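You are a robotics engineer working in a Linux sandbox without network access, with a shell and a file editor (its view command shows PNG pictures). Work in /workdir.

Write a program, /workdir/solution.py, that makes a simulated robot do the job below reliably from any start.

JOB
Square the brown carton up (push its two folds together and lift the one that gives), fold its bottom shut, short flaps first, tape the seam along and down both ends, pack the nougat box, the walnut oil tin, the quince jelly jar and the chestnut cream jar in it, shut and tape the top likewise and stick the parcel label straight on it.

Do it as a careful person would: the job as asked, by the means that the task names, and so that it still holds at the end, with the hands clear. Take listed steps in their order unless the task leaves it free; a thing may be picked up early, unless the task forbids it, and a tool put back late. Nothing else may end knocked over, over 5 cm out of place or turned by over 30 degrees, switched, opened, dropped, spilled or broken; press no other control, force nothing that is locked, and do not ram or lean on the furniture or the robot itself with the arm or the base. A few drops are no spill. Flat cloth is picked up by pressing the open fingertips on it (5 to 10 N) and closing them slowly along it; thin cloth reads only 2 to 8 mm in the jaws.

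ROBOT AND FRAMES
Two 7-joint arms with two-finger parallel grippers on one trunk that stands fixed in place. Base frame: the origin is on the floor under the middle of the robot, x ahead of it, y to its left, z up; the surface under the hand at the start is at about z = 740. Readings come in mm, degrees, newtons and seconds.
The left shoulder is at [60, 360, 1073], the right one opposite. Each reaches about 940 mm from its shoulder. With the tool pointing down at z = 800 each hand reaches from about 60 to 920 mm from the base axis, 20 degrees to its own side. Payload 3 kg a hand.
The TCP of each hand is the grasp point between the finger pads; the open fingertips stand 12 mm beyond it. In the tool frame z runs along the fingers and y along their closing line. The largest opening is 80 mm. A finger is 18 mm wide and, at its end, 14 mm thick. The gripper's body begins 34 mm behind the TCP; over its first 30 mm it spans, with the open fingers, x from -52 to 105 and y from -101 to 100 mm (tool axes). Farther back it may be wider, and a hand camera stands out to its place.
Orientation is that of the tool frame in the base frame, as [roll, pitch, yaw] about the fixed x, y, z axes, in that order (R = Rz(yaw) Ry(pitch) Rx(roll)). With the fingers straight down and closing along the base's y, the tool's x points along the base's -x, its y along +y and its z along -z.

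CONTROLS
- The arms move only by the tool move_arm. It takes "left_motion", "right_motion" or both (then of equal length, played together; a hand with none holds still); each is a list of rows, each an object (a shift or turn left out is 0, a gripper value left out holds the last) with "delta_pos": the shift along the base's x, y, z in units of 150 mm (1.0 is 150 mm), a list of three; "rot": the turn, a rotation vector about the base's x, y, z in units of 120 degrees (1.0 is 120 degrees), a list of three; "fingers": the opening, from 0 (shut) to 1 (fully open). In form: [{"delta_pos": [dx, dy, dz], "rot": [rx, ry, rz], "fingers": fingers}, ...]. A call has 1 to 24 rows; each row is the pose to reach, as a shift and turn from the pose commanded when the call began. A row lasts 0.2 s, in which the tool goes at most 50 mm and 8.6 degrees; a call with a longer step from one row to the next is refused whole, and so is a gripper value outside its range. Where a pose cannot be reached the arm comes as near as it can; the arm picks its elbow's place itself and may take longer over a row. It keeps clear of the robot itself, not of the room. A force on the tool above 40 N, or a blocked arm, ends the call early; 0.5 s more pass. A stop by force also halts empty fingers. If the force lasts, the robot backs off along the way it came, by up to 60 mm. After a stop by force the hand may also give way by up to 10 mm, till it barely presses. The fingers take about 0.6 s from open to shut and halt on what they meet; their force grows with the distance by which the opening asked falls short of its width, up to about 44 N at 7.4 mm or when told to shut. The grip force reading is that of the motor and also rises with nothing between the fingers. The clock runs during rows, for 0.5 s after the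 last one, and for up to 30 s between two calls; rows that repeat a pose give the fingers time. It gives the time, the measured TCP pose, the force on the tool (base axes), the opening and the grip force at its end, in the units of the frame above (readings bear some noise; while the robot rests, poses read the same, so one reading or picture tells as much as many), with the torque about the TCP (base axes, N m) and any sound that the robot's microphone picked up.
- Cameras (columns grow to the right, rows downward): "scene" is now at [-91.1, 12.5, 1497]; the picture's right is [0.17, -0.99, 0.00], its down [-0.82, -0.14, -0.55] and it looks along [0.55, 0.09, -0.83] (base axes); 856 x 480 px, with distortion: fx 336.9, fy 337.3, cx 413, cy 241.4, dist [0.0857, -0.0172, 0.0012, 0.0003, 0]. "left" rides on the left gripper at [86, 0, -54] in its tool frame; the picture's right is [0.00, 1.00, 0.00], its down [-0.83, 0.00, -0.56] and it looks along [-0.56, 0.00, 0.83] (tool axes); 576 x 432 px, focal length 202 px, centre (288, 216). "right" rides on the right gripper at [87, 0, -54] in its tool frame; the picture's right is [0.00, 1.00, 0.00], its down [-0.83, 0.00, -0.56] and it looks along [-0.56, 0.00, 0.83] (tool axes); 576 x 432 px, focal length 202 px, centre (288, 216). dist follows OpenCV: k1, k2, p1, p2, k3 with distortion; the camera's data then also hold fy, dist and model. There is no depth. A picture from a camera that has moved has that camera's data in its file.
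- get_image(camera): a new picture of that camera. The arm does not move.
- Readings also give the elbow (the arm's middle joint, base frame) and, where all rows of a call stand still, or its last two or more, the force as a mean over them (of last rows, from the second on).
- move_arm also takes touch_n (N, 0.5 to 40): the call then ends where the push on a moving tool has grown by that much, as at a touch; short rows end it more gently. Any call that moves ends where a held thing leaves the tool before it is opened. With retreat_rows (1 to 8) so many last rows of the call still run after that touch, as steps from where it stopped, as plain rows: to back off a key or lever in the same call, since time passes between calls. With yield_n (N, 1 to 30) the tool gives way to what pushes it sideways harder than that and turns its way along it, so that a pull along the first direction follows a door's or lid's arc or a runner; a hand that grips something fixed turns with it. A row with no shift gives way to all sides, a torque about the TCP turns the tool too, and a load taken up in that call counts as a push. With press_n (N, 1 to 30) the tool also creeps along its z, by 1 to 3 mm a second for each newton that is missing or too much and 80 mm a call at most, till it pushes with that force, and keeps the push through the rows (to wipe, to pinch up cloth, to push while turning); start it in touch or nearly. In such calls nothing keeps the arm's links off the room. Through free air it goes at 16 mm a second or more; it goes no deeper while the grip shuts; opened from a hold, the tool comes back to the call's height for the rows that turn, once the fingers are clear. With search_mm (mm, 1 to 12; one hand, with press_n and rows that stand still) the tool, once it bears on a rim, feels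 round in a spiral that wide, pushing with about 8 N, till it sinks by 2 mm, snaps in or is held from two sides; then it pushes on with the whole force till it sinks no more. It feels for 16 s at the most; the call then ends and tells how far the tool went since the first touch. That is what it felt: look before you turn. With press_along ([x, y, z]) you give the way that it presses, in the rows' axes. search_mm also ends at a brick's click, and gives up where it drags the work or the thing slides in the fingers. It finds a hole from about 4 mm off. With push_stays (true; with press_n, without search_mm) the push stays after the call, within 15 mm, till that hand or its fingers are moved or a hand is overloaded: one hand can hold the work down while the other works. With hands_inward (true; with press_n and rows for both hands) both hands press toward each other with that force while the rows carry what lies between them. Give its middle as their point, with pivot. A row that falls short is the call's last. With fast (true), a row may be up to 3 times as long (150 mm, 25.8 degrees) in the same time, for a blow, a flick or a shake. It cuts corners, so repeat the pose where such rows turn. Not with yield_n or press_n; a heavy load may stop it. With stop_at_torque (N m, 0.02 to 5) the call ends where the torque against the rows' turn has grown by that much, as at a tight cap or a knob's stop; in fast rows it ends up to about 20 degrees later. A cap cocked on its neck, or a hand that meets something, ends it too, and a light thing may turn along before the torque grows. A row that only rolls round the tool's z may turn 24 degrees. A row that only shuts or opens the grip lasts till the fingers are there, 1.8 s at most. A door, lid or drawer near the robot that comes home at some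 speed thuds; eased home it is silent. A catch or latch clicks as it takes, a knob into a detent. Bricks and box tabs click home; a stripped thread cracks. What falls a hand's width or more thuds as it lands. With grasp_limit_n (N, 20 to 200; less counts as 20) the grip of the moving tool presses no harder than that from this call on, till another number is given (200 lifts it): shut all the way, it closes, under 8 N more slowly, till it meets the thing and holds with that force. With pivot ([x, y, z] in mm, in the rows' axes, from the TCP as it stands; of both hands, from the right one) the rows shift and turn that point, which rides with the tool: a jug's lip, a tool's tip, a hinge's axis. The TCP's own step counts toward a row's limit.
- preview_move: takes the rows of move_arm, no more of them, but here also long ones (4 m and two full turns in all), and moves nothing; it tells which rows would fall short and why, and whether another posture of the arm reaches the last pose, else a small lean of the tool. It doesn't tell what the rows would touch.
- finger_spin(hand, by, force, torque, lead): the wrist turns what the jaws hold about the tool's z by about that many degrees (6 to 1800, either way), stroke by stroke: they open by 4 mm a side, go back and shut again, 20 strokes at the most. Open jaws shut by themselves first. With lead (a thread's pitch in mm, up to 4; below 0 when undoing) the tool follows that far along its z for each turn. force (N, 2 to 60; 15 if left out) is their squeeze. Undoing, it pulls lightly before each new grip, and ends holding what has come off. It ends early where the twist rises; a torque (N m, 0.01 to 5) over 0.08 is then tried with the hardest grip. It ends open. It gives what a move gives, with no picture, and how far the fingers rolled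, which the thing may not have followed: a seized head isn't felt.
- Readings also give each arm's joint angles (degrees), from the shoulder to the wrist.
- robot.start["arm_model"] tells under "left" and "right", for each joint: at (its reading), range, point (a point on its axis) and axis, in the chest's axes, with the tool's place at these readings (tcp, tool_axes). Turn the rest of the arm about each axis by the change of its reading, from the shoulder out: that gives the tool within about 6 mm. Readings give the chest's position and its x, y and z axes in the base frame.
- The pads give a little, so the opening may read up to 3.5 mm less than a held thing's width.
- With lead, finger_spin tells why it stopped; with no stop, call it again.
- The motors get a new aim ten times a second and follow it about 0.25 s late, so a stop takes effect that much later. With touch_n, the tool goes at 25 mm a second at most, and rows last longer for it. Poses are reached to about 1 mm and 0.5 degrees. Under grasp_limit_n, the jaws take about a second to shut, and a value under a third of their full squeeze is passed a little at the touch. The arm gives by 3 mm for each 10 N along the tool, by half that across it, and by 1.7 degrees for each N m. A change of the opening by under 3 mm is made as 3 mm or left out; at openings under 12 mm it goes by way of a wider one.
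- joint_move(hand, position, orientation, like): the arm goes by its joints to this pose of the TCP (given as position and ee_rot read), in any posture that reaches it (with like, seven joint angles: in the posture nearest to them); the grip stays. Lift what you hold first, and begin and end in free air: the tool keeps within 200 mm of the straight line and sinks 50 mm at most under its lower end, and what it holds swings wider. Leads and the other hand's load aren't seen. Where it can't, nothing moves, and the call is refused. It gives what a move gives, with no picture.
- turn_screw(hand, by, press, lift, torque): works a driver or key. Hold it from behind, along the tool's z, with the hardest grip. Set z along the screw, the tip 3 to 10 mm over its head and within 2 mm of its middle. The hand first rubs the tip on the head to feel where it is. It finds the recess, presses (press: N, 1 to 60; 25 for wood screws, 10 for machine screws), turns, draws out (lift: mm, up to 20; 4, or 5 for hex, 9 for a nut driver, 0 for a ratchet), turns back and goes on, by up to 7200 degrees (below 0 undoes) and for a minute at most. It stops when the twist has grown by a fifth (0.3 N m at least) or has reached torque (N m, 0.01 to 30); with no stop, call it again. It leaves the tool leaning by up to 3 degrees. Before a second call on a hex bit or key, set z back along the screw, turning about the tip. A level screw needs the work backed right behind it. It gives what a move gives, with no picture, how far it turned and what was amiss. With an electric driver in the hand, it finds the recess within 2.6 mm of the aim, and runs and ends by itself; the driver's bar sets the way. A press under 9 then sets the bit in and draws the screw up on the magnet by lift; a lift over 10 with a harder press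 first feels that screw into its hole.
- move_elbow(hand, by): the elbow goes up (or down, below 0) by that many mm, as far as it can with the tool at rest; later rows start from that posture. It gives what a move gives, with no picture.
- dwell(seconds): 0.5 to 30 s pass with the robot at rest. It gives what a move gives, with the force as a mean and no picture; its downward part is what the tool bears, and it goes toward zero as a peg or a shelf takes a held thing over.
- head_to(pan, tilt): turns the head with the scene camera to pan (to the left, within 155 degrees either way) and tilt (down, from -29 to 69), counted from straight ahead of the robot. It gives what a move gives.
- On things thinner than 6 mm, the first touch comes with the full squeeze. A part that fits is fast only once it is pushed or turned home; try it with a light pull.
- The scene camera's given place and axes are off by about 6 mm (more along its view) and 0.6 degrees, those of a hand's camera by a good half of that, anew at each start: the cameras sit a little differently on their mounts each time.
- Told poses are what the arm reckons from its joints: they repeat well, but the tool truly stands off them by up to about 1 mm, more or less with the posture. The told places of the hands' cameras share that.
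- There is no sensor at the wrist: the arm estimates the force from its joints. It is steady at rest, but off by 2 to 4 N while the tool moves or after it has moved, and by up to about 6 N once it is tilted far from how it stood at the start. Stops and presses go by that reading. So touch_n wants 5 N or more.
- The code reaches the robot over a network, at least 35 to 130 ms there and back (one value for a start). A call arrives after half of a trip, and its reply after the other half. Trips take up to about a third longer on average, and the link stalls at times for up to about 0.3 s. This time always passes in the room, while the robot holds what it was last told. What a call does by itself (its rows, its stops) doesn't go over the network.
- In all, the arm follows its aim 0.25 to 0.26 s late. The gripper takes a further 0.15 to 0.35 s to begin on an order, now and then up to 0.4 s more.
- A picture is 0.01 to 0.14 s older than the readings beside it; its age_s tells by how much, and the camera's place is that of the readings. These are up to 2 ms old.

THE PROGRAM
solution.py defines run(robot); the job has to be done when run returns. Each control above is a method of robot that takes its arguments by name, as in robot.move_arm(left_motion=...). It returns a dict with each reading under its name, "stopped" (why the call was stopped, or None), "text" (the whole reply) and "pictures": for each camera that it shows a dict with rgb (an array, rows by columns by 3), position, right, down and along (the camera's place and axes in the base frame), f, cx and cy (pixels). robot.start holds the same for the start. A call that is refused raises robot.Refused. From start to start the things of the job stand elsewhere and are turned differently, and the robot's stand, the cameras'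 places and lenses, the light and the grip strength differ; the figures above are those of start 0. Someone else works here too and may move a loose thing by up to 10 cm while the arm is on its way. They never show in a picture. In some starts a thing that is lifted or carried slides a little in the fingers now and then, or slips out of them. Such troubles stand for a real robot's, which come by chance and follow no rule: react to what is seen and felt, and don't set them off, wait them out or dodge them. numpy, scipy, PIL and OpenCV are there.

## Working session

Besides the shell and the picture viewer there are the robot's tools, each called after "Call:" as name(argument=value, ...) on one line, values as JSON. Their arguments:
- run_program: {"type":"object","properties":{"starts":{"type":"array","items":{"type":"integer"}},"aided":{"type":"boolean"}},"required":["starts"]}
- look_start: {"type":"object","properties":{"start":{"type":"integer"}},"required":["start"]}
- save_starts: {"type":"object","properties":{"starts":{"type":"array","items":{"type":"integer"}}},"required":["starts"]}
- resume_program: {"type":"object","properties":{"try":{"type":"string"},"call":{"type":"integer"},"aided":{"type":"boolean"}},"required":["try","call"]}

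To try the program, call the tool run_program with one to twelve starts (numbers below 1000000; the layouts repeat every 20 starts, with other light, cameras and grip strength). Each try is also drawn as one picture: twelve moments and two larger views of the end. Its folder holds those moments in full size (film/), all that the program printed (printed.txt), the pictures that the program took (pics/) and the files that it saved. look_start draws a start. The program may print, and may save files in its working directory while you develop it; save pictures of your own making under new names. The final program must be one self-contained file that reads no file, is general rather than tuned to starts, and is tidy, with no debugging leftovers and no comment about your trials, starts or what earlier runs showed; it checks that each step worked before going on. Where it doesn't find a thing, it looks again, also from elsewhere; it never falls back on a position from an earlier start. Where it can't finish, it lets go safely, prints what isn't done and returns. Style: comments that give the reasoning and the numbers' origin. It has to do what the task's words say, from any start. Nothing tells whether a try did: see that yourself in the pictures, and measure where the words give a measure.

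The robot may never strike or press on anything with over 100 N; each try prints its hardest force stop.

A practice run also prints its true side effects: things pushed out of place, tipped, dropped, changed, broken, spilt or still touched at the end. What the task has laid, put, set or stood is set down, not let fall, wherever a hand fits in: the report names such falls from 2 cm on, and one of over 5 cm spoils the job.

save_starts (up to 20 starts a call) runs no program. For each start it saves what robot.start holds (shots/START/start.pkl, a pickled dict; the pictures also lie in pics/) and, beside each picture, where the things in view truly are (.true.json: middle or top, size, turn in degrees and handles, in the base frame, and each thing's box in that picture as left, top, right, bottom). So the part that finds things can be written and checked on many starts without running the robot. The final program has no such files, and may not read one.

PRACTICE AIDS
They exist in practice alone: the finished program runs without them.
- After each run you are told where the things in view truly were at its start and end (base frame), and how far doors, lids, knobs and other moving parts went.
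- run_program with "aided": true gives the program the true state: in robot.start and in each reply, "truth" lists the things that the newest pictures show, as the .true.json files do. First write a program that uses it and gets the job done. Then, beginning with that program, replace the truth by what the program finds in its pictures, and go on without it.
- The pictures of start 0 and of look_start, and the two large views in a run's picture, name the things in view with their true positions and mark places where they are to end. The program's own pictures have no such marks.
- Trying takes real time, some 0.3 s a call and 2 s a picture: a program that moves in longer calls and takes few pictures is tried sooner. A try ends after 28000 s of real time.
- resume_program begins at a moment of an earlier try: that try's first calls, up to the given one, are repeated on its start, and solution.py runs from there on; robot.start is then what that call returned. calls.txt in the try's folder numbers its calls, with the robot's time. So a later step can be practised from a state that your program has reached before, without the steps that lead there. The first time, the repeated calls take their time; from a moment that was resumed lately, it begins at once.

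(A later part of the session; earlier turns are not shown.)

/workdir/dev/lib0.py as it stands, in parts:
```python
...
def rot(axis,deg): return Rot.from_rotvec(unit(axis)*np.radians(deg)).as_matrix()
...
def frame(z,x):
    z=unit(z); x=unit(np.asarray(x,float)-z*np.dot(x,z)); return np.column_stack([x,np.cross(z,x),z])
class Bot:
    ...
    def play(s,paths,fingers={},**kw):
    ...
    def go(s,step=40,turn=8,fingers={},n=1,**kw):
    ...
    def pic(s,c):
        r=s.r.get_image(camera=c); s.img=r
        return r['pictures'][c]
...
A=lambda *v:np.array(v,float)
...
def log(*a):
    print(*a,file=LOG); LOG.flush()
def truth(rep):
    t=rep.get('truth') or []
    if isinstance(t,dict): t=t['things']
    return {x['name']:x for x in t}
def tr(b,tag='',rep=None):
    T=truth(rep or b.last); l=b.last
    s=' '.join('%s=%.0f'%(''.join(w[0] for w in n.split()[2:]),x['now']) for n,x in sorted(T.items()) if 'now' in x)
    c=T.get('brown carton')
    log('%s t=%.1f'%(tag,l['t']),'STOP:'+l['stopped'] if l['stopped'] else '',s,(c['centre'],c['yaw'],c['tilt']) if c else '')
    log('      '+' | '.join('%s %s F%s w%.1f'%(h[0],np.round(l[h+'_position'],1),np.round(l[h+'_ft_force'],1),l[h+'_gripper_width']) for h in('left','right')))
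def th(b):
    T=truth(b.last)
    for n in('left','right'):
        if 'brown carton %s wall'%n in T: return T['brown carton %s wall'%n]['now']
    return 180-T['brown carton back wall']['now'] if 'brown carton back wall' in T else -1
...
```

View /workdir/v/a.jpg

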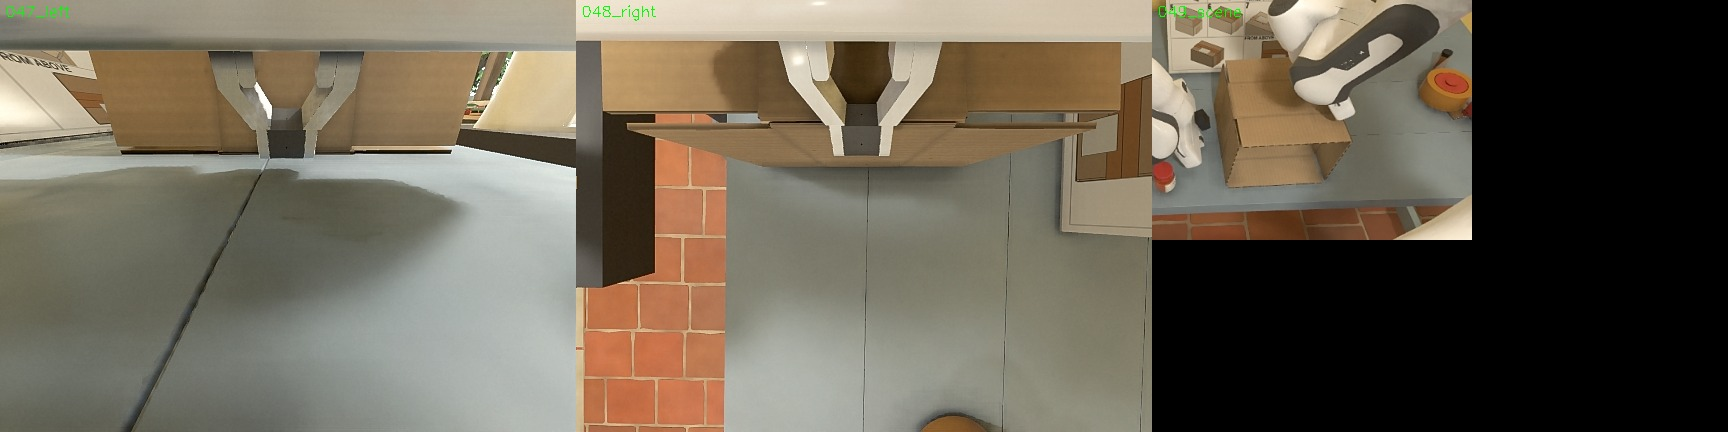

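```bash
cd /workdir; cat > dev/e11.py <<'E'
def run(robot):
    b=Bot(robot)
    c=A(484,-222,742);u=rot(Z,-89)@X; v=np.cross(Z,u)
    B=c+110*u; B[2]=743.5
    L=c-110*u; L[2]=740
    I=np.interp; W=45
    def right(t,k=None,gap=None):
        a=np.radians(t); tau=I(t,[6,40],[12,25]); ta=np.radians(tau)
        if k is None: k=I(t,[6,10,14,20,30,40],[12,9,6,3,1,0])
        if gap is None: gap=I(t,[60,78],[1,-3])
        Cu,Cz=150*np.cos(a),150*np.sin(a); oz=Cz+3.5+gap-W*np.sin(ta)
        E=[(Cu+3.5*np.sin(a),Cz-3.5*np.cos(a)),(Cu,Cz+3.5)]
        ou=max([eu-(ez-oz)*np.tan(ta) for eu,ez in E if ez>oz]+[Cu+(oz-Cz)/np.tan(a)+3.5/np.sin(a)]*int(oz<E[0][1] and t>30))
        R=rot(v,tau)@frame(-Z,-v)
        side=np.sign(R[:,1]@u)
        return B+u*(ou-k)+Z*oz-R@A(0,side*W/2,12),R
    def left(t,k=None):
        if k is None: k=I(t,[6,10,14,20,30,50],[11,8,5,3,1,-1])
        lean=I(t,[30,70],[0,27]); R=rot(-v,lean)@frame(-Z,-u)
        return L+u*k+Z*(1+18*np.sin(np.radians(lean)))-R@A(-9,0,12),R
    up=lambda P,d:(P[0]+d,P[1])
    b.go(left=up(left(2,-15),Z*100),right=up(right(2,-15),Z*100),fingers={'left':0,'right':W})
    b.go(left=left(2,-15),right=right(2,-15),step=15)
    b.go(left=left(2),right=right(2),step=3);tr(b,'push %.1f'%th(b))
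    for t in (6,10,14,20,30,40,50,60,70,78):
        b.go(left=left(t),right=right(t),step=4,turn=3)
        if t in(6,14,40,78): tr(b,'arc %d %.1f'%(t,th(b)))
    if th(b)<60: return
    b.go(left=up(left(78),-u*10),step=5);tr(b,'left off %.1f'%th(b))
    b.go(left=up(left(78),-u*10+Z*200))
    b.go(left=up(left(0),-u*150+Z*250))
    for t in (85,92,100,110,120,130):
        b.go(right=right(t),step=4);tr(b,'arc %d %.1f'%(t,th(b)))
    b.pic('scene')
    for t in (120,110,100,90,80,70):
        b.go(right=right(t,0,-1),step=5);tr(b,'back %d %.1f'%(t,th(b)))
        if t==100:
            b.go(right=right(t,0,6),step=2);tr(b,'lifted %d %.1f'%(t,th(b)))
        if t<=100: b.go(right=right(t,0,6),step=2);log('   ',th(b))
    b.go(right=up(right(70),u*40+Z*100));tr(b,'off %.1f'%th(b))
    b.last=robot.dwell(seconds=10);tr(b,'dwell %.1f'%th(b))
    b.pic('scene')
E
dev/mk dev/lib0.py dev/e11.py
```

```text
(no output)
```

Call:
resume_program(try="007_start6", call=18, aided=true)

```text
start 6: the program ran to its end; ended at 55 s after 13 calls; force stops 2, the hardest at 45 N; side effects: pc carton right is still touched; pc carton left is still touched; picture: runs/020_start6/film.png
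truly, at the start (base frame, mm): brown carton middle [485.0, -125.0, 742.0], turned -90.0 degrees; nougat box middle [549.0, 222.0, 757.0], turned -14.0 degrees; brown carton inside top [440.0, -125.0, 818.0], turned -90.0 degrees; walnut oil tin middle [487.0, 105.0, 773.0], turned -118.0 degrees; quince jelly jar middle [373.0, 29.0, 771.0], turned -16.0 degrees; chestnut cream jar middle [436.0, 193.0, 771.0], turned 61.0 degrees; parcel label middle [593.0, 110.0, 815.0], turned -90.0 degrees; brown carton back top flap middle [574.0, -275.0, 751.0], turned to 0.0 degrees (shut 90.0, open 0.0); brown carton back wall middle [485.0, -275.0, 751.0], turned to 178.0 degrees (shut 90.0, open 0.0); label feeder middle [631.0, 110.0, 777.0], turned -90.0 degrees; leaflet middle [834.0, -200.0, 873.0], turned -90.0 degrees; brown carton front top flap middle [574.0, -125.0, 742.0], turned to 0.0 degrees (shut 90.0, open 0.0); brown carton left top flap middle [570.0, -90.0, 748.0], turned to 0.0 degrees (shut 90.0, open 0.0); brown carton back bottom flap middle [396.0, -275.0, 751.0], turned to 0.0 degrees (shut 90.0, open 0.0); brown carton left wall middle [485.0, -90.0, 748.0], turned to 2.0 degrees (shut 90.0, open 0.0); red tape gun middle [514.0, -526.0, 769.0], turned 10.0 degrees
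truly, at the end (base frame, mm): brown carton middle [487.0, -191.0, 789.0], turned -89.0 degrees; nougat box middle [549.0, 222.0, 757.0], turned -14.0 degrees; brown carton inside top [441.0, -158.0, 859.0], turned -89.0 degrees; walnut oil tin middle [487.0, 105.0, 773.0], turned -118.0 degrees; quince jelly jar middle [373.0, 29.0, 771.0], turned -16.0 degrees; chestnut cream jar middle [436.0, 193.0, 771.0], turned 61.0 degrees; parcel label middle [593.0, 110.0, 815.0], turned -90.0 degrees; brown carton back wall middle [489.0, -321.0, 863.0], turned to 178.0 degrees (shut 90.0, open 0.0); brown carton left wall middle [486.0, -156.0, 780.0], turned to 2.0 degrees (shut 90.0, open 0.0); brown carton back top flap middle [578.0, -320.0, 863.0], turned to -0.0 degrees (shut 90.0, open 0.0); brown carton back bottom flap middle [400.0, -323.0, 863.0], turned to 0.0 degrees (shut 90.0, open 0.0); brown carton left top flap middle [571.0, -154.0, 780.0], turned to 0.0 degrees (shut 90.0, open 0.0); brown carton left bottom flap middle [401.0, -158.0, 780.0], turned to 0.0 degrees (shut 90.0, open 0.0); brown carton front top flap middle [576.0, -189.0, 789.0], turned to -0.0 degrees (shut 90.0, open 0.0); brown carton front bottom flap middle [398.0, -192.0, 789.0], turned to -0.0 degrees (shut 90.0, open 0.0); label feeder middle [631.0, 110.0, 777.0], turned -90.0 degrees
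truly, parts that move: brown carton back top flap turns from 90 (shut) to 0 (open) degrees: 0 at the start, 0 to 0 on the way, -0 at the end; brown carton back wall turns from 90 (shut) to 0 (open) degrees: 178 at the start, 178 to 178 on the way, 178 at the end; brown carton front top flap turns from 90 (shut) to 0 (open) degrees: 0 at the start, 0 to 0 on the way, -0 at the end; brown carton left top flap turns from 90 (shut) to 0 (open) degrees: 0 at the start, 0 to 0 on the way, 0 at the end; brown carton back bottom flap turns from 90 (shut) to 0 (open) degrees: 0 at the start, 0 to 0 on the way, 0 at the end; brown carton left wall turns from 90 (shut) to 0 (open) degrees: 2 at the start, 2 to 2 on the way, 2 at the end; brown carton front bottom flap turns from 90 (shut) to 0 (open) degrees: 0 at the start, 0 to 0 on the way, -0 at the end; brown carton left bottom flap turns from 90 (shut) to 0 (open) degrees: 0 at the start, 0 to 0 on the way, 0 at the end
```

```bash
cd /workdir; dev/lg s | cut -c1-200 | sed -E 's/ +l \[.*\| r/    r/' | sed -E 's/ [blr]w=[0-9]+//g' | paste -sd' ' | sed -E 's/ (arc|back|off|dwell|left off|lifted|push)/\n\1/g'
```

```text
runs/020_start6
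push 2.0 t=37.7  ([485.0, -222.0, 742.0], -89.0, 0)     r [ 488.8 -458.7  762.7] F[ -0.7 -25.2   0.7] w50.6
arc 6 2.0 t=38.9  ([486.0, -222.0, 745.0], -89.0, 2)     r [ 489.3 -458.4  773. ] F[ -0.1 -25.3   1.5] w50.8
arc 14 2.0 t=41.3  ([486.0, -221.0, 751.0], -89.0, 5)     r [ 489.9 -457.9  792.3] F[  0.8 -17.    2.9] w48.8
arc 40 2.0 t=46.5  ([484.0, -220.0, 772.0], -89.0, 16)     r [ 488.2 -426.6  845.6] F[-0.5 -0.1  0.2] w45.3
arc 78 2.0 t=54.6 STOP row 10 (right hand) passed ([487.0, -191.0, 789.0], -89.0, 26)     r [ 490.5 -375.8  901.9] F[-0.2  1.1  1.4] w58.2 31 54.6 s move_arm
```

```bash
cd /workdir; cat > dev/e12.py <<'E'
def run(robot):
    b=Bot(robot)
    c=A(484,-222,742);u=rot(Z,-89)@X; v=np.cross(Z,u)
    def pose(p,out,lean,k,dz=0):
        R=rot(np.cross(Z,out),lean)@frame(-Z,out); s=np.sin(np.radians(lean))
        h=1.5+max(0,18*s)
        tip=A(p[0],p[1],740+h+dz)-out*(k+(p[2]-740-h)*np.tan(np.radians(lean)))
        return tip-R@A(-9,0,12),R
    L=c-110*u; L[2]=743.5; C=c+260*u; C[2]=748.7
    up=lambda P,d:(P[0]+d,P[1])
    b.go(left=up(pose(L,-u,0,-10),Z*100),right=up(pose(C,u,0,-10),Z*100),fingers={'left':0,'right':0})
    for ll,lr in ((0,0),(0,-6),(5,-6),(5,0),(-6,0),(-6,-6),(0,6),(0,-15)):
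        out=[]
        b.go(left=pose(L,-u,ll,-6),right=pose(C,u,lr,-6),step=15)
        for k in (3,5,8,11):
            b.go(left=pose(L,-u,ll,k),right=pose(C,u,lr,k),step=3); t0=th(b); f=b.last['right_ft_force'][1]
            b.go(right=pose(C,u,lr,k+.5,10),step=2.5); t1=th(b)
            b.go(left=pose(L,-u,ll,k-1),right=pose(C,u,lr,k-1,0),step=3)
            b.go(left=pose(L,-u,ll,-5),right=pose(C,u,lr,-5),step=6)
            out.append('%2.0fN %.1f>%.1f (%.1f)'%(-f,t0,t1,th(b)))
        log(ll,lr,' | '.join(out),truth(b.last)['brown carton']['centre'])
    b.go(left=up(pose(L,-u,0,-10),Z*100),right=up(pose(C,u,0,-10),Z*100))
E
dev/mk dev/lib0.py dev/e12.py
```

```text
(no output)
```

Call:
resume_program(try="007_start6", call=18, aided=true)

```text
start 6: the program ran to its end; ended at 227 s after 138 calls; force stops 0; side effects: none; picture: runs/021_start6/film.png
truly, at the start (base frame, mm): brown carton middle [485.0, -125.0, 742.0], turned -90.0 degrees; nougat box middle [549.0, 222.0, 757.0], turned -14.0 degrees; brown carton inside top [440.0, -125.0, 818.0], turned -90.0 degrees; walnut oil tin middle [487.0, 105.0, 773.0], turned -118.0 degrees; quince jelly jar middle [373.0, 29.0, 771.0], turned -16.0 degrees; chestnut cream jar middle [436.0, 193.0, 771.0], turned 61.0 degrees; parcel label middle [593.0, 110.0, 815.0], turned -90.0 degrees; brown carton back top flap middle [574.0, -275.0, 751.0], turned to 0.0 degrees (shut 90.0, open 0.0); brown carton back wall middle [485.0, -275.0, 751.0], turned to 178.0 degrees (shut 90.0, open 0.0); label feeder middle [631.0, 110.0, 777.0], turned -90.0 degrees; leaflet middle [834.0, -200.0, 873.0], turned -90.0 degrees; brown carton front top flap middle [574.0, -125.0, 742.0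], turned to 0.0 degrees (shut 90.0, open 0.0); brown carton left top flap middle [570.0, -90.0, 748.0], turned to 0.0 degrees (shut 90.0, open 0.0); brown carton back bottom flap middle [396.0, -275.0, 751.0], turned to 0.0 degrees (shut 90.0, open 0.0); brown carton left wall middle [485.0, -90.0, 748.0], turned to 2.0 degrees (shut 90.0, open 0.0); red tape gun middle [514.0, -526.0, 769.0], turned 10.0 degrees
truly, at the end (base frame, mm): brown carton middle [482.0, -221.0, 742.0], turned -89.0 degrees; nougat box middle [549.0, 222.0, 757.0], turned -14.0 degrees; brown carton inside top [438.0, -222.0, 818.0], turned -89.0 degrees; walnut oil tin middle [487.0, 105.0, 773.0], turned -118.0 degrees; quince jelly jar middle [373.0, 29.0, 771.0], turned -16.0 degrees; chestnut cream jar middle [436.0, 193.0, 771.0], turned 61.0 degrees; parcel label middle [593.0, 110.0, 815.0], turned -90.0 degrees; brown carton left wall middle [482.0, -186.0, 748.0], turned to 2.0 degrees (shut 90.0, open 0.0); brown carton right wall middle [485.0, -406.0, 744.0], turned to 2.0 degrees (shut 90.0, open 0.0); brown carton left top flap middle [567.0, -185.0, 748.0], turned to 0.0 degrees (shut 90.0, open 0.0); brown carton left bottom flap middle [397.0, -187.0, 748.0], turned to 0.0 degrees (shut 90.0, open 0.0); brown carton back wall middle [484.0, -371.0, 751.0], turned to 178.0 degrees (shut 90.0, open 0.0); brown carton right top flap middle [570.0, -405.0, 744.0], turned to -0.0 degrees (shut 90.0, open 0.0); brown carton right bottom flap middle [400.0, -407.0, 744.0], turned to -0.0 degrees (shut 90.0, open 0.0); brown carton back top flap middle [573.0, -370.0, 751.0], turned to 0.0 degrees (shut 90.0, open 0.0); brown carton back bottom flap middle [395.0, -372.0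, 751.0], turned to 0.0 degrees (shut 90.0, open 0.0)
truly, parts that move: brown carton back top flap turns from 90 (shut) to 0 (open) degrees: 0 at the start, 0 to 0 on the way, 0 at the end; brown carton back wall turns from 90 (shut) to 0 (open) degrees: 178 at the start, 173.4 to 178 on the way, 178 at the end; brown carton front top flap turns from 90 (shut) to 0 (open) degrees: 0 at the start, 0 to 0 on the way, 0 at the end; brown carton left top flap turns from 90 (shut) to 0 (open) degrees: 0 at the start, 0 to 0 on the way, 0 at the end; brown carton back bottom flap turns from 90 (shut) to 0 (open) degrees: 0 at the start, 0 to 0 on the way, 0 at the end; brown carton left wall turns from 90 (shut) to 0 (open) degrees: 2 at the start, 2 to 6.6 on the way, 2 at the end; brown carton front bottom flap turns from 90 (shut) to 0 (open) degrees: 0 at the start, 0 to 0 on the way, 0 at the end; brown carton left bottom flap turns from 90 (shut) to 0 (open) degrees: 0 at the start, 0 to 0 on the way, 0 at the end
```

```bash
cd /workdir; dev/lg | cut -c1-200
```

```text
runs/021_start6
0 0 10N 2.0>2.0 (2.0) | 15N 2.0>2.0 (2.0) | 23N 2.2>6.1 (2.0) | 28N 2.5>6.4 (2.0) [484.0, -222.0, 742.0]
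0 -6  8N 2.0>2.0 (2.0) | 14N 2.0>2.0 (2.0) | 20N 2.0>5.9 (2.0) | 28N 2.3>6.3 (2.0) [484.0, -222.0, 742.0]
5 -6  8N 2.0>2.0 (2.0) | 13N 2.0>2.0 (2.0) | 20N 2.2>6.1 (2.0) | 28N 2.3>6.5 (2.0) [483.0, -221.0, 742.0]
5 0  9N 2.0>2.0 (2.0) | 14N 2.0>2.3 (2.0) | 20N 2.5>6.1 (2.0) | 27N 2.5>6.6 (2.0) [483.0, -221.0, 742.0]
-6 0 10N 2.0>2.0 (2.0) | 13N 2.0>2.0 (2.0) | 25N 2.2>6.1 (2.0) | 31N 2.4>6.3 (2.0) [483.0, -221.0, 742.0]
-6 -6 10N 2.0>2.0 (2.0) | 14N 2.0>2.0 (2.0) | 20N 2.0>2.0 (2.0) | 31N 2.3>6.2 (2.0) [483.0, -221.0, 742.0]
0 6  9N 2.0>2.0 (2.0) | 13N 2.0>2.0 (2.0) | 20N 2.0>2.0 (2.0) | 28N 2.0>2.0 (2.0) [485.0, -221.0, 742.0]
0 -15  8N 2.0>2.0 (2.0) | 13N 2.0>2.0 (2.0) | 22N 2.0>2.0 (2.0) | 30N 2.0>5.8 (2.0) [482.0, -221.0, 742.0]
156 226.7 s move_arm
```

```bash
cd /workdir
python3 - <<'E'
s=open('dev/e11.py').read()
s=s.replace("tau=I(t,[6,40],[12,25])","tau=I(t,[10,30],[20,25])").replace("if k is None: k=I(t,[6,10,14,20,30,40],[12,9,6,3,1,0])","if k is None: k=0")
i=s.index("    b.go(left=up(left(2,-15)"); j=s.index("    if th(b)<60: return")
s=s[:i]+'''    def side(t,k=None):
        a=np.radians(t); d=u*np.cos(a)+Z*np.sin(a); n=u*np.sin(a)-Z*np.cos(a)
        if k is None: k=I(t,[6,10,14,20,30,40],[11,8,5,3,1,0])
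        R=rot(v,-3)@frame(-Z,u)
        return B+d*150+3.5*n-u*k-R@A(-9,0,I(t,[2,6],[8.5,6])),R
    def left0(t,k=None):
        if k is None: k=I(t,[6,10,14,20,30,50],[11,8,5,3,1,0])
        return left(0,k)
    b.go(left=up(left0(2,-15),Z*100),right=up(side(2,-15),Z*100),fingers={'left':0,'right':0})
    b.go(left=left0(2,-15),right=side(2,-15),step=15)
    b.go(left=left0(2),right=side(2),step=3)
    for t in (6,10,14,20,30,40,50,58):
        b.go(left=left(t),right=side(t),step=4,turn=3)
    tr(b,'top %.1f'%th(b))
    for t in (50,40,30,20,12):
        b.go(left=left(t,-1),right=side(t,-1),step=6,turn=3); log('ease',t,th(b))
    b.go(right=up(side(12),u*20+Z*70),step=15); tr(b,'rest %.1f'%th(b))
    b.go(right=up(right(10,-4),Z*70),fingers={'right':W})
    b.go(right=right(10,-4),step=6); tr(b,'notch %.1f'%th(b))
    for t in (10,20,30,40,50,60,70,78):
        b.go(left=left(t,-1),right=right(t),step=4,turn=3)
        if t in(10,40,78): tr(b,'arc %d %.1f'%(t,th(b)))
'''+s[j:]
open('dev/e13.py','w').write(s)
E
cat > dev/lg2 <<'E'
#!/bin/bash
cd /workdir; dev/lg s | cut -c1-220 | sed -E 's/ +l \[.*\| r/~r/; s/ [blr]w=[0-9]+//g' | sed -z 's/\n~/ /g'
E
chmod +x dev/lg2; dev/mk dev/lib0.py dev/e13.py
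```

```text
(no output)
```

Call:
resume_program(try="007_start6", call=18, aided=true)

```text
start 6: the program ran to its end; ended at 122 s after 51 calls; force stops 0; side effects: none; picture: runs/022_start6/film.png
truly, at the start (base frame, mm): brown carton middle [485.0, -125.0, 742.0], turned -90.0 degrees; nougat box middle [549.0, 222.0, 757.0], turned -14.0 degrees; brown carton inside top [440.0, -125.0, 818.0], turned -90.0 degrees; walnut oil tin middle [487.0, 105.0, 773.0], turned -118.0 degrees; quince jelly jar middle [373.0, 29.0, 771.0], turned -16.0 degrees; chestnut cream jar middle [436.0, 193.0, 771.0], turned 61.0 degrees; parcel label middle [593.0, 110.0, 815.0], turned -90.0 degrees; brown carton back top flap middle [574.0, -275.0, 751.0], turned to 0.0 degrees (shut 90.0, open 0.0); brown carton back wall middle [485.0, -275.0, 751.0], turned to 178.0 degrees (shut 90.0, open 0.0); label feeder middle [631.0, 110.0, 777.0], turned -90.0 degrees; leaflet middle [834.0, -200.0, 873.0], turned -90.0 degrees; brown carton front top flap middle [574.0, -125.0, 742.0], turned to 0.0 degrees (shut 90.0, open 0.0); brown carton left top flap middle [570.0, -90.0, 748.0], turned to 0.0 degrees (shut 90.0, open 0.0); brown carton back bottom flap middle [396.0, -275.0, 751.0], turned to 0.0 degrees (shut 90.0, open 0.0); brown carton left wall middle [485.0, -90.0, 748.0], turned to 2.0 degrees (shut 90.0, open 0.0); red tape gun middle [514.0, -526.0, 769.0], turned 10.0 degrees
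truly, at the end (base frame, mm): brown carton middle [485.0, -122.0, 742.0], turned -89.0 degrees; nougat box middle [549.0, 222.0, 757.0], turned -14.0 degrees; brown carton inside top [441.0, -123.0, 818.0], turned -89.0 degrees; walnut oil tin middle [487.0, 105.0, 773.0], turned -118.0 degrees; quince jelly jar middle [373.0, 29.0, 771.0], turned -16.0 degrees; chestnut cream jar middle [436.0, 193.0, 771.0], turned 61.0 degrees; parcel label middle [593.0, 110.0, 815.0], turned -90.0 degrees; brown carton back wall middle [487.0, -251.0, 823.0], turned to 149.1 degrees (shut 90.0, open 0.0); brown carton right wall middle [488.0, -298.0, 781.0], turned to 30.9 degrees (shut 90.0, open 0.0); brown carton back bottom flap middle [398.0, -252.0, 823.0], turned to 0.1 degrees (shut 90.0, open 0.0); brown carton back top flap middle [576.0, -250.0, 823.0], turned to 0.1 degrees (shut 90.0, open 0.0); brown carton left wall middle [485.0, -76.0, 784.0], turned to 30.9 degrees (shut 90.0, open 0.0); brown carton right bottom flap middle [403.0, -299.0, 781.0], turned to 0.2 degrees (shut 90.0, open 0.0); brown carton right top flap middle [573.0, -296.0, 781.0], turned to 0.2 degrees (shut 90.0, open 0.0); brown carton left bottom flap middle [400.0, -77.0, 784.0], turned to 0.3 degrees (shut 90.0, open 0.0); brown carton left top flap middle [570.0, -75.0, 784.0], turned to 0.3 degrees (shut 90.0, open 0.0)
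truly, parts that move: brown carton back top flap turns from 90 (shut) to 0 (open) degrees: 0 at the start, 0 to 0.1 on the way, 0.1 at the end; brown carton back wall turns from 90 (shut) to 0 (open) degrees: 178 at the start, 100.9 to 178 on the way, 149.1 at the end; brown carton front top flap turns from 90 (shut) to 0 (open) degrees: 0 at the start, 0 to 0.1 on the way, 0 at the end; brown carton left top flap turns from 90 (shut) to 0 (open) degrees: 0 at the start, 0 to 0.3 on the way, 0.3 at the end; brown carton back bottom flap turns from 90 (shut) to 0 (open) degrees: 0 at the start, 0 to 0.1 on the way, 0.1 at the end; brown carton left wall turns from 90 (shut) to 0 (open) degrees: 2 at the start, 2 to 79.1 on the way, 30.9 at the end; brown carton front bottom flap turns from 90 (shut) to 0 (open) degrees: 0 at the start, 0 to 0.1 on the way, 0 at the end; brown carton left bottom flap turns from 90 (shut) to 0 (open) degrees: 0 at the start, 0 to 0.3 on the way, 0.3 at the end
```

```bash
cd /workdir; dev/lg2
```

```text
runs/022_start6
top 58.9 t=49.6  ([486.0, -220.0, 745.0], -89.0, 1) r [ 487.6 -421.9  877.1] F[-0.5 -3.1  4. ] w0.0
ease 50 50.7
ease 40 40.1
ease 30 29.6
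ease 20 19.8
ease 12 13.0
rest 13.0 t=58.9  ([485.0, -222.0, 742.0], -89.0, 0) r [ 489.1 -500.4  848. ] F[-0.4  0.2  0.5] w0.0
notch 10.4 t=64.8  ([485.0, -221.0, 742.0], -89.0, 0) r [ 488.8 -463.2  778.5] F[-0.7  0.   2.2] w44.6
arc 10 10.3 t=65.8  ([485.0, -221.0, 742.0], -89.0, 0) r [ 488.8 -459.7  778.3] F[0.  0.6 1.6] w44.6
arc 40 40.6 t=72.0  ([485.0, -221.0, 743.0], -89.0, 0) r [ 487.9 -427.2  846.8] F[-1.  -0.7  1.9] w45.1
arc 78 79.1 t=79.6  ([486.0, -220.0, 746.0], -89.0, 2) r [ 487.2 -348.2  896.1] F[-1.1 -6.2  8.8] w47.4
left off 76.1 t=80.8  ([485.0, -211.0, 746.0], -89.0, 2) r [ 486.8 -346.4  894.1] F[ 1.6 -1.4  4.5] w46.5
arc 85 30.9 t=85.4  ([485.0, -122.0, 742.0], -89.0, 0) r [ 486.5 -330.3  895.8] F[0.9 0.7 1.4] w44.6
arc 92 30.9 t=87.0  ([485.0, -122.0, 742.0], -89.0, 0) r [ 486.  -314.5  895.6] F[0.  0.6 1.4] w44.6
arc 100 30.9 t=88.6  ([485.0, -122.0, 742.0], -89.0, 0) r [ 485.8 -295.5  893.7] F[0.3 0.5 1.1] w44.6
arc 110 30.9 t=90.4  ([485.0, -122.0, 742.0], -89.0, 0) r [ 485.5 -274.2  886.6] F[ 0.6 -0.1  0.6] w44.6
arc 120 30.9 t=92.2  ([485.0, -122.0, 742.0], -89.0, 0) r [ 485.  -255.   875.8] F[ 1.  -0.5  0.6] w44.6
arc 130 30.9 t=94.0  ([485.0, -122.0, 742.0], -89.0, 0) r [ 485.1 -239.4  860.7] F[-0.3  0.5  1.3] w44.6
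back 120 30.9 t=95.7  ([485.0, -122.0, 742.0], -89.0, 0) r [ 484.9 -254.1  877.8] F[-0.6  1.2  0.2] w44.6
back 110 30.9 t=97.3  ([485.0, -122.0, 742.0], -89.0, 0) r [ 485.  -273.7  888.7] F[0.1 1.7 1.3] w44.6
back 100 30.9 t=98.9  ([485.0, -122.0, 742.0], -89.0, 0) r [ 486.1 -295.6  895.5] F[-0.5 -0.2  1. ] w44.6
lifted 100 30.9 t=100.3  ([485.0, -122.0, 742.0], -89.0, 0) r [ 485.9 -295.   902.9] F[-1.6  2.1  0.5] w44.6
    30.9
back 90 30.9 t=102.7  ([485.0, -122.0, 742.0], -89.0, 0) r [ 486.2 -318.6  898.2] F[0.8 2.1 1.5] w44.6
    30.9
back 80 30.9 t=105.7  ([485.0, -122.0, 742.0], -89.0, 0) r [ 486.4 -342.   895.8] F[0.  0.2 1. ] w44.6
    30.9
back 70 30.9 t=108.9  ([485.0, -122.0, 742.0], -89.0, 0) r [ 486.7 -364.5  888.8] F[-0.1  0.1  0.8] w44.6
    30.9
off 30.9 t=111.7  ([485.0, -122.0, 742.0], -89.0, 0) r [ 487.7 -404.7  989.2] F[-0.9 -0.3  0.1] w44.6
dwell 30.9 t=122.3  ([485.0, -122.0, 742.0], -89.0, 0) r [ 487.7 -404.6  988.9] F[-1.2 -0.1  0. ] w44.6
69 122.4 s get_image
```

```bash
cd /workdir; grep -E " (72.0|74.0|76.0|78.0|79.6) s" runs/022_start6/calls.txt; python3 - <<'E'
s=open('dev/e13.py').read()
s=s.replace("gap=I(t,[60,78],[1,-3])","gap=I(t,[70,86,100,130],[1,-6,-5,-3])")
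s=s.replace("lean=I(t,[30,70],[0,27])","lean=I(t,[30,70,82],[0,27,37])").replace("Z*(1+18*np.sin(np.radians(lean)))","Z*(1+max(18*np.sin(np.radians(lean)),10+(lean-30)*1.9))")
i=s.index("    b.go(left=up(left0(2,-15)"); j=s.index("    if th(b)<60: return")
s=s[:i]+'''    b.cmd['right']=right(40); b.cmd['left']=left(40,-1)
    for t in (50,60,70,78,86):
        b.go(left=left(t,-1.5),right=right(t),step=4,turn=3)
        if t>60: tr(b,'arc %d %.1f'%(t,th(b)))
'''+s[j:].replace('left(78)','left(86)').replace('(85,92,','(92,').replace("b.go(right=right(t,0,-1),step=5)","b.go(right=right(t,0,-4),step=5)").replace("        if t==100:\n            b.go(right=right(t,0,6),step=2);tr(b,'lifted %d %.1f'%(t,th(b)))\n        if t<=100: b.go(right=right(t,0,6),step=2);log('   ',th(b))\n","").replace('(120,110,100,90,80,70)','(120,110,100,90,80,70,60,50)').replace("b.go(right=up(right(70),u*40+Z*100))","b.go(right=up(right(50),u*20+Z*80),step=4)")
open('dev/e14.py','w').write(s)
E
dev/mk dev/lib0.py dev/e14.py
```

```text
41 72.0 s move_arm
42 74.0 s move_arm
43 76.0 s move_arm
44 78.0 s move_arm
45 79.6 s move_arm
```

Call:
resume_program(try="022_start6", call=41, aided=true)

```text
start 6: the program ran to its end; ended at 123 s after 25 calls; force stops 1, the hardest at 40 N; side effects: none; picture: runs/023_start6/film.png
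truly, at the start (base frame, mm): brown carton middle [485.0, -125.0, 742.0], turned -90.0 degrees; nougat box middle [549.0, 222.0, 757.0], turned -14.0 degrees; brown carton inside top [440.0, -125.0, 818.0], turned -90.0 degrees; walnut oil tin middle [487.0, 105.0, 773.0], turned -118.0 degrees; quince jelly jar middle [373.0, 29.0, 771.0], turned -16.0 degrees; chestnut cream jar middle [436.0, 193.0, 771.0], turned 61.0 degrees; parcel label middle [593.0, 110.0, 815.0], turned -90.0 degrees; brown carton back top flap middle [574.0, -275.0, 751.0], turned to 0.0 degrees (shut 90.0, open 0.0); brown carton back wall middle [485.0, -275.0, 751.0], turned to 178.0 degrees (shut 90.0, open 0.0); label feeder middle [631.0, 110.0, 777.0], turned -90.0 degrees; leaflet middle [834.0, -200.0, 873.0], turned -90.0 degrees; brown carton front top flap middle [574.0, -125.0, 742.0], turned to 0.0 degrees (shut 90.0, open 0.0); brown carton left top flap middle [570.0, -90.0, 748.0], turned to 0.0 degrees (shut 90.0, open 0.0); brown carton back bottom flap middle [396.0, -275.0, 751.0], turned to 0.0 degrees (shut 90.0, open 0.0); brown carton left wall middle [485.0, -90.0, 748.0], turned to 2.0 degrees (shut 90.0, open 0.0); red tape gun middle [514.0, -526.0, 769.0], turned 10.0 degrees
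truly, at the end (base frame, mm): brown carton middle [485.0, -145.0, 742.0], turned -89.0 degrees; nougat box middle [549.0, 222.0, 757.0], turned -14.0 degrees; brown carton inside top [441.0, -146.0, 818.0], turned -89.0 degrees; walnut oil tin middle [487.0, 105.0, 773.0], turned -118.0 degrees; quince jelly jar middle [373.0, 29.0, 771.0], turned -16.0 degrees; chestnut cream jar middle [436.0, 193.0, 771.0], turned 61.0 degrees; parcel label middle [593.0, 110.0, 815.0], turned -90.0 degrees; brown carton right wall middle [488.0, -319.0, 782.0], turned to 32.2 degrees (shut 90.0, open 0.0); brown carton back wall middle [487.0, -272.0, 826.0], turned to 147.8 degrees (shut 90.0, open 0.0); brown carton right bottom flap middle [403.0, -321.0, 782.0], turned to -0.0 degrees (shut 90.0, open 0.0); brown carton right top flap middle [573.0, -318.0, 782.0], turned to -0.0 degrees (shut 90.0, open 0.0); brown carton back bottom flap middle [398.0, -273.0, 825.0], turned to 0.1 degrees (shut 90.0, open 0.0); brown carton back top flap middle [576.0, -270.0, 825.0], turned to 0.1 degrees (shut 90.0, open 0.0); brown carton left wall middle [485.0, -97.0, 785.0], turned to 32.2 degrees (shut 90.0, open 0.0); brown carton left bottom flap middle [400.0, -99.0, 785.0], turned to 0.0 degrees (shut 90.0, open 0.0); brown carton left top flap middle [569.0, -96.0, 785.0], turned to 0.0 degrees (shut 90.0, open 0.0)
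truly, parts that move: brown carton back top flap turns from 90 (shut) to 0 (open) degrees: 0 at the start, 0 to 0.1 on the way, 0.1 at the end; brown carton back wall turns from 90 (shut) to 0 (open) degrees: 178 at the start, 90.1 to 178 on the way, 147.8 at the end; brown carton front top flap turns from 90 (shut) to 0 (open) degrees: 0 at the start, 0 to 0.4 on the way, 0.4 at the end; brown carton left top flap turns from 90 (shut) to 0 (open) degrees: 0 at the start, 0 to 0 on the way, 0 at the end; brown carton back bottom flap turns from 90 (shut) to 0 (open) degrees: 0 at the start, 0 to 0.1 on the way, 0.1 at the end; brown carton left wall turns from 90 (shut) to 0 (open) degrees: 2 at the start, 2 to 89.9 on the way, 32.2 at the end; brown carton front bottom flap turns from 90 (shut) to 0 (open) degrees: 0 at the start, 0 to 0 on the way, 0 at the end; brown carton left bottom flap turns from 90 (shut) to 0 (open) degrees: 0 at the start, 0 to 0 on the way, 0 at the end
```

```bash
cd /workdir; dev/lg2
```

```text
runs/023_start6
arc 70 71.6 t=78.0  ([486.0, -220.0, 746.0], -89.0, 2) r [ 486.7 -365.4  891.1] F[-1.5 -3.1  2. ] w45.8
arc 78 80.9 t=79.6  ([486.0, -220.0, 750.0], -89.0, 4) r [ 487.  -348.1  896.6] F[-0.8 -4.4  9.8] w47.6
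arc 86 89.9 t=81.2  ([486.0, -220.0, 753.0], -89.0, 6) r [ 487.1 -329.9  900.7] F[-4.5 -4.4 18.3] w49.2
left off 81.4 t=82.3 STOP row 2 (right hand) passed ([486.0, -215.0, 742.0], -89.0, 0) r [ 486.7 -328.9  897.8] F[0.6 0.2 1.8] w55.2
arc 92 32.2 t=86.9  ([485.0, -145.0, 742.0], -89.0, 0) r [ 486.6 -315.8  897.9] F[-0.1  0.3  1. ] w45.3
arc 100 32.2 t=88.6  ([485.0, -145.0, 742.0], -89.0, 0) r [ 486.6 -297.5  896.5] F[ 0.9 -0.3  1.6] w45.3
arc 110 32.2 t=90.4  ([485.0, -145.0, 742.0], -89.0, 0) r [ 486.3 -276.4  890.7] F[0.9 0.3 0.6] w45.3
arc 120 32.2 t=92.2  ([485.0, -145.0, 742.0], -89.0, 0) r [ 486.1 -256.7  880. ] F[ 0.5 -0.5  0.9] w45.3
arc 130 32.2 t=93.9  ([485.0, -145.0, 742.0], -89.0, 0) r [ 485.6 -240.5  865.6] F[-0.3  0.3  1.9] w45.3
back 120 32.2 t=95.7  ([485.0, -145.0, 742.0], -89.0, 0) r [ 485.6 -258.   880. ] F[-0.5  0.9  0.6] w45.3
back 110 32.2 t=97.2  ([485.0, -145.0, 742.0], -89.0, 0) r [ 485.8 -276.6  891.2] F[1.  1.7 1.4] w45.3
back 100 32.2 t=98.9  ([485.0, -145.0, 742.0], -89.0, 0) r [ 486.5 -297.8  897.7] F[-0.2  0.5  1. ] w45.3
back 90 32.2 t=100.5  ([485.0, -145.0, 742.0], -89.0, 0) r [ 486.6 -320.   899.8] F[-0.9  3.   0.6] w45.3
back 80 32.2 t=102.1  ([485.0, -145.0, 742.0], -89.0, 0) r [ 486.7 -342.9  897.8] F[-0.8  2.1  2.6] w45.3
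back 70 32.2 t=103.7  ([485.0, -145.0, 742.0], -89.0, 0) r [ 487.6 -364.6  890.9] F[ 0.1 -0.2  1.5] w45.3
back 60 32.2 t=105.2  ([485.0, -145.0, 742.0], -89.0, 0) r [ 487.6 -386.7  880.2] F[-0.3  0.5  0.8] w45.3
back 50 32.2 t=107.0  ([485.0, -145.0, 742.0], -89.0, 0) r [ 488.3 -408.   865.4] F[-1.3  1.5  1.1] w45.3
off 32.2 t=112.0  ([485.0, -145.0, 742.0], -89.0, 0) r [ 488.7 -430.4  950.6] F[ 0.2  1.  -0.3] w45.3
dwell 32.2 t=122.6  ([485.0, -145.0, 742.0], -89.0, 0) r [ 488.9 -430.   950.1] F[-0.3  1.  -0.6] w45.3
66 122.8 s get_image
```

```bash
cd /workdir; grep -E " (64.8) s" runs/022_start6/calls.txt; python3 - <<'E'
s=open('dev/e14.py').read()
s=s.replace("gap=I(t,[70,86,100,130],[1,-6,-5,-3])","gap=I(t,[68,80,95,130],[1,-7,-5,-3])")
i=s.index("    b.cmd['right']=right(40)"); j=s.index("    if th(b)<60: return")
s=s[:i]+'''    b.cmd['right']=right(10,-4); b.cmd['left']=left(12,-1)
    b.go(left=left(70,-12),step=4,turn=3); b.go(left=left(70,-1),step=4)
    for t in (10,20,30,40,50,60,70,75,80):
        b.go(right=right(t),step=4,turn=3)
        if t>60: tr(b,'arc %d %.1f'%(t,th(b)))
'''+s[j:].replace('left(86)','left(70)').replace('(92,','(86,92,').replace("-u*10),step=5","-u*10),step=1.5").replace("tr(b,'arc %d %.1f'%(t,th(b)))\n    b.pic","tr(b,'arc %d %.1f'%(t,th(b)))\n        if th(b)<60: return\n    b.pic")
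open('dev/e15.py','w').write(s)
E
dev/mk dev/lib0.py dev/e15.py
```

```text
37 64.8 s move_arm
```

Call:
resume_program(try="022_start6", call=37, aided=true)

```text
start 6: the program ran to its end; ended at 129 s after 32 calls; force stops 0; side effects: none; picture: runs/024_start6/film.png
truly, at the start (base frame, mm): brown carton middle [485.0, -125.0, 742.0], turned -90.0 degrees; nougat box middle [549.0, 222.0, 757.0], turned -14.0 degrees; brown carton inside top [440.0, -125.0, 818.0], turned -90.0 degrees; walnut oil tin middle [487.0, 105.0, 773.0], turned -118.0 degrees; quince jelly jar middle [373.0, 29.0, 771.0], turned -16.0 degrees; chestnut cream jar middle [436.0, 193.0, 771.0], turned 61.0 degrees; parcel label middle [593.0, 110.0, 815.0], turned -90.0 degrees; brown carton back top flap middle [574.0, -275.0, 751.0], turned to 0.0 degrees (shut 90.0, open 0.0); brown carton back wall middle [485.0, -275.0, 751.0], turned to 178.0 degrees (shut 90.0, open 0.0); label feeder middle [631.0, 110.0, 777.0], turned -90.0 degrees; leaflet middle [834.0, -200.0, 873.0], turned -90.0 degrees; brown carton front top flap middle [574.0, -125.0, 742.0], turned to 0.0 degrees (shut 90.0, open 0.0); brown carton left top flap middle [570.0, -90.0, 748.0], turned to 0.0 degrees (shut 90.0, open 0.0); brown carton back bottom flap middle [396.0, -275.0, 751.0], turned to 0.0 degrees (shut 90.0, open 0.0); brown carton left wall middle [485.0, -90.0, 748.0], turned to 2.0 degrees (shut 90.0, open 0.0); red tape gun middle [514.0, -526.0, 769.0], turned 10.0 degrees
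truly, at the end (base frame, mm): brown carton middle [487.0, -192.0, 742.0], turned -89.0 degrees; nougat box middle [549.0, 222.0, 757.0], turned -14.0 degrees; brown carton inside top [442.0, -193.0, 818.0], turned -89.0 degrees; walnut oil tin middle [487.0, 105.0, 773.0], turned -118.0 degrees; quince jelly jar middle [373.0, 29.0, 771.0], turned -16.0 degrees; chestnut cream jar middle [436.0, 193.0, 771.0], turned 61.0 degrees; parcel label middle [593.0, 110.0, 815.0], turned -90.0 degrees; brown carton back wall middle [489.0, -291.0, 858.0], turned to 131.3 degrees (shut 90.0, open 0.0); brown carton right wall middle [490.0, -353.0, 799.0], turned to 48.7 degrees (shut 90.0, open 0.0); brown carton back bottom flap middle [400.0, -293.0, 858.0], turned to 0.0 degrees (shut 90.0, open 0.0); brown carton right bottom flap middle [405.0, -355.0, 799.0], turned to -0.0 degrees (shut 90.0, open 0.0); brown carton right top flap middle [575.0, -351.0, 799.0], turned to -0.0 degrees (shut 90.0, open 0.0); brown carton back top flap middle [578.0, -289.0, 858.0], turned to 0.0 degrees (shut 90.0, open 0.0); brown carton left wall middle [486.0, -130.0, 801.0], turned to 48.7 degrees (shut 90.0, open 0.0); brown carton left bottom flap middle [401.0, -132.0, 801.0], turned to 0.0 degrees (shut 90.0, open 0.0); brown carton left top flap middle [571.0, -129.0, 801.0], turned to 0.0 degrees (shut 90.0, open 0.0)
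truly, parts that move: brown carton back top flap turns from 90 (shut) to 0 (open) degrees: 0 at the start, 0 to 0 on the way, 0 at the end; brown carton back wall turns from 90 (shut) to 0 (open) degrees: 178 at the start, 48.8 to 178 on the way, 131.3 at the end; brown carton front top flap turns from 90 (shut) to 0 (open) degrees: 0 at the start, 0 to 0 on the way, 0 at the end; brown carton left top flap turns from 90 (shut) to 0 (open) degrees: 0 at the start, 0 to 0 on the way, 0 at the end; brown carton back bottom flap turns from 90 (shut) to 0 (open) degrees: 0 at the start, 0 to 0 on the way, 0 at the end; brown carton left wall turns from 90 (shut) to 0 (open) degrees: 2 at the start, 2 to 131.2 on the way, 48.7 at the end; brown carton front bottom flap turns from 90 (shut) to 0 (open) degrees: 0 at the start, 0 to 0 on the way, 0 at the end; brown carton left bottom flap turns from 90 (shut) to 0 (open) degrees: 0 at the start, 0 to 0 on the way, 0 at the end
```

```bash
cd /workdir; dev/lg2
```

```text
runs/024_start6
arc 70 69.6 t=81.4  ([485.0, -222.0, 742.0], -89.0, 0) r [ 486.6 -365.4  889.9] F[-0.9 -4.4  0.9] w46.0
arc 75 74.8 t=82.6  ([485.0, -222.0, 742.0], -89.0, 0) r [ 487.1 -353.9  893.1] F[-1.2 -4.6  7.5] w46.9
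arc 80 79.6 t=84.3  ([485.0, -222.0, 742.0], -89.0, 0) r [ 486.9 -342.6  895.4] F[-2.  -5.4 14.2] w48.1
left off 79.5 t=86.3  ([486.0, -222.0, 742.0], -89.0, 0) r [ 487.  -342.5  895.3] F[-1.5 -5.2 13.7] w48.1
arc 86 84.9 t=90.7  ([486.0, -221.0, 742.0], -89.0, 0) r [ 487.3 -329.4  897.5] F[-1.8 -3.  13.3] w48.3
arc 92 91.5 t=92.1  ([486.0, -221.0, 742.0], -89.0, 0) r [ 487.2 -314.2  898.1] F[-1.1 -2.  13. ] w47.6
arc 100 99.7 t=93.7  ([486.0, -221.0, 742.0], -89.0, 0) r [ 486.9 -296.1  896.2] F[ 0.4  0.9 12.9] w46.7
arc 110 109.9 t=95.5  ([486.0, -221.0, 742.0], -89.0, 0) r [ 486.4 -273.8  889.5] F[0.5 0.9 8.2] w46.0
arc 120 120.0 t=97.3  ([486.0, -221.0, 742.0], -89.0, 0) r [ 485.9 -253.8  878.4] F[2.  2.5 7.7] w45.8
arc 130 131.2 t=99.9  ([486.0, -224.0, 742.0], -89.0, 0) r [ 485.1 -238.1  861.3] F[-1.5  0.4  4.4] w46.0
back 120 122.1 t=101.6  ([486.0, -225.0, 742.0], -89.0, 0) r [ 485.6 -255.6  875.6] F[-0.3  1.4  0.4] w45.5
back 110 113.1 t=103.2  ([486.0, -225.0, 742.0], -89.0, 0) r [ 485.4 -274.5  886.7] F[-0.6  1.1  2.1] w45.5
back 100 104.6 t=104.8  ([486.0, -225.0, 742.0], -89.0, 0) r [ 486.  -295.9  893.5] F[0.2 1.1 3.7] w45.8
back 90 95.8 t=106.4  ([486.0, -225.0, 742.0], -89.0, 0) r [ 486.4 -318.9  897.3] F[-1.   2.5  8.6] w46.0
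back 80 86.9 t=108.0  ([486.0, -225.0, 742.0], -89.0, 0) r [ 486.9 -342.3  897.6] F[-2.2 -0.1 14.6] w46.5
back 70 77.9 t=109.6  ([486.0, -225.0, 742.0], -89.0, 0) r [ 487.6 -365.2  894.2] F[-5.8 -3.2 22.6] w46.5
back 60 60.0 t=111.2  ([488.0, -203.0, 742.0], -89.0, 0) r [ 488.  -387.2  878.4] F[-0.2 -0.6  4.6] w45.3
back 50 47.7 t=113.0  ([487.0, -192.0, 742.0], -89.0, 0) r [ 488.1 -406.3  859.8] F[-0.2  1.2  1.2] w45.3
off 48.7 t=118.0  ([487.0, -192.0, 742.0], -89.0, 0) r [ 488.4 -428.5  945.2] F[0.  0.3 0.2] w45.3
dwell 48.7 t=128.6  ([487.0, -192.0, 742.0], -89.0, 0) r [ 488.4 -428.4  945. ] F[0.1 0.2 0.1] w45.3
69 128.7 s get_image
```

```bash
cd /workdir; grep -E " (95.5) s" runs/024_start6/calls.txt; python3 - <<'E'
s=open('dev/e15.py').read()
i=s.index("    b.cmd['right']=right(10,-4)")
s=s[:i]+'''    b.cmd['right']=right(110)
    def arc(a,z,gap):
        n=int(abs(z-a)/1.5)+1
        b.play({'right':[right(t,0,gap) for t in np.linspace(a,z,n+1)[1:]]})
    now=110
    for top in (116,121,126,131):
        arc(now,top,-3); t1=th(b)
        arc(top,top-12,-1); b.go(right=right(top-12,0,5),step=2); arc(top-12,top-55,5); tr(b,'top %.1f rest %.1f'%(t1,th(b)))
        b.last=robot.dwell(seconds=15); log('  later',th(b))
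        now=th(b); B[:2]=(A(*truth(b.last)['brown carton']['centre'])+110*u)[:2]
        if now<74: break
        b.go(right=right(now-3,0,5),step=5); b.go(right=right(now,0,5),step=2); b.go(right=right(now,0,-4),step=2)
    b.go(right=up(right(now),u*20+Z*80),step=4)
'''
open('dev/e16.py','w').write(s)
E
dev/mk dev/lib0.py dev/e16.py
```

```text
55 95.5 s move_arm
```

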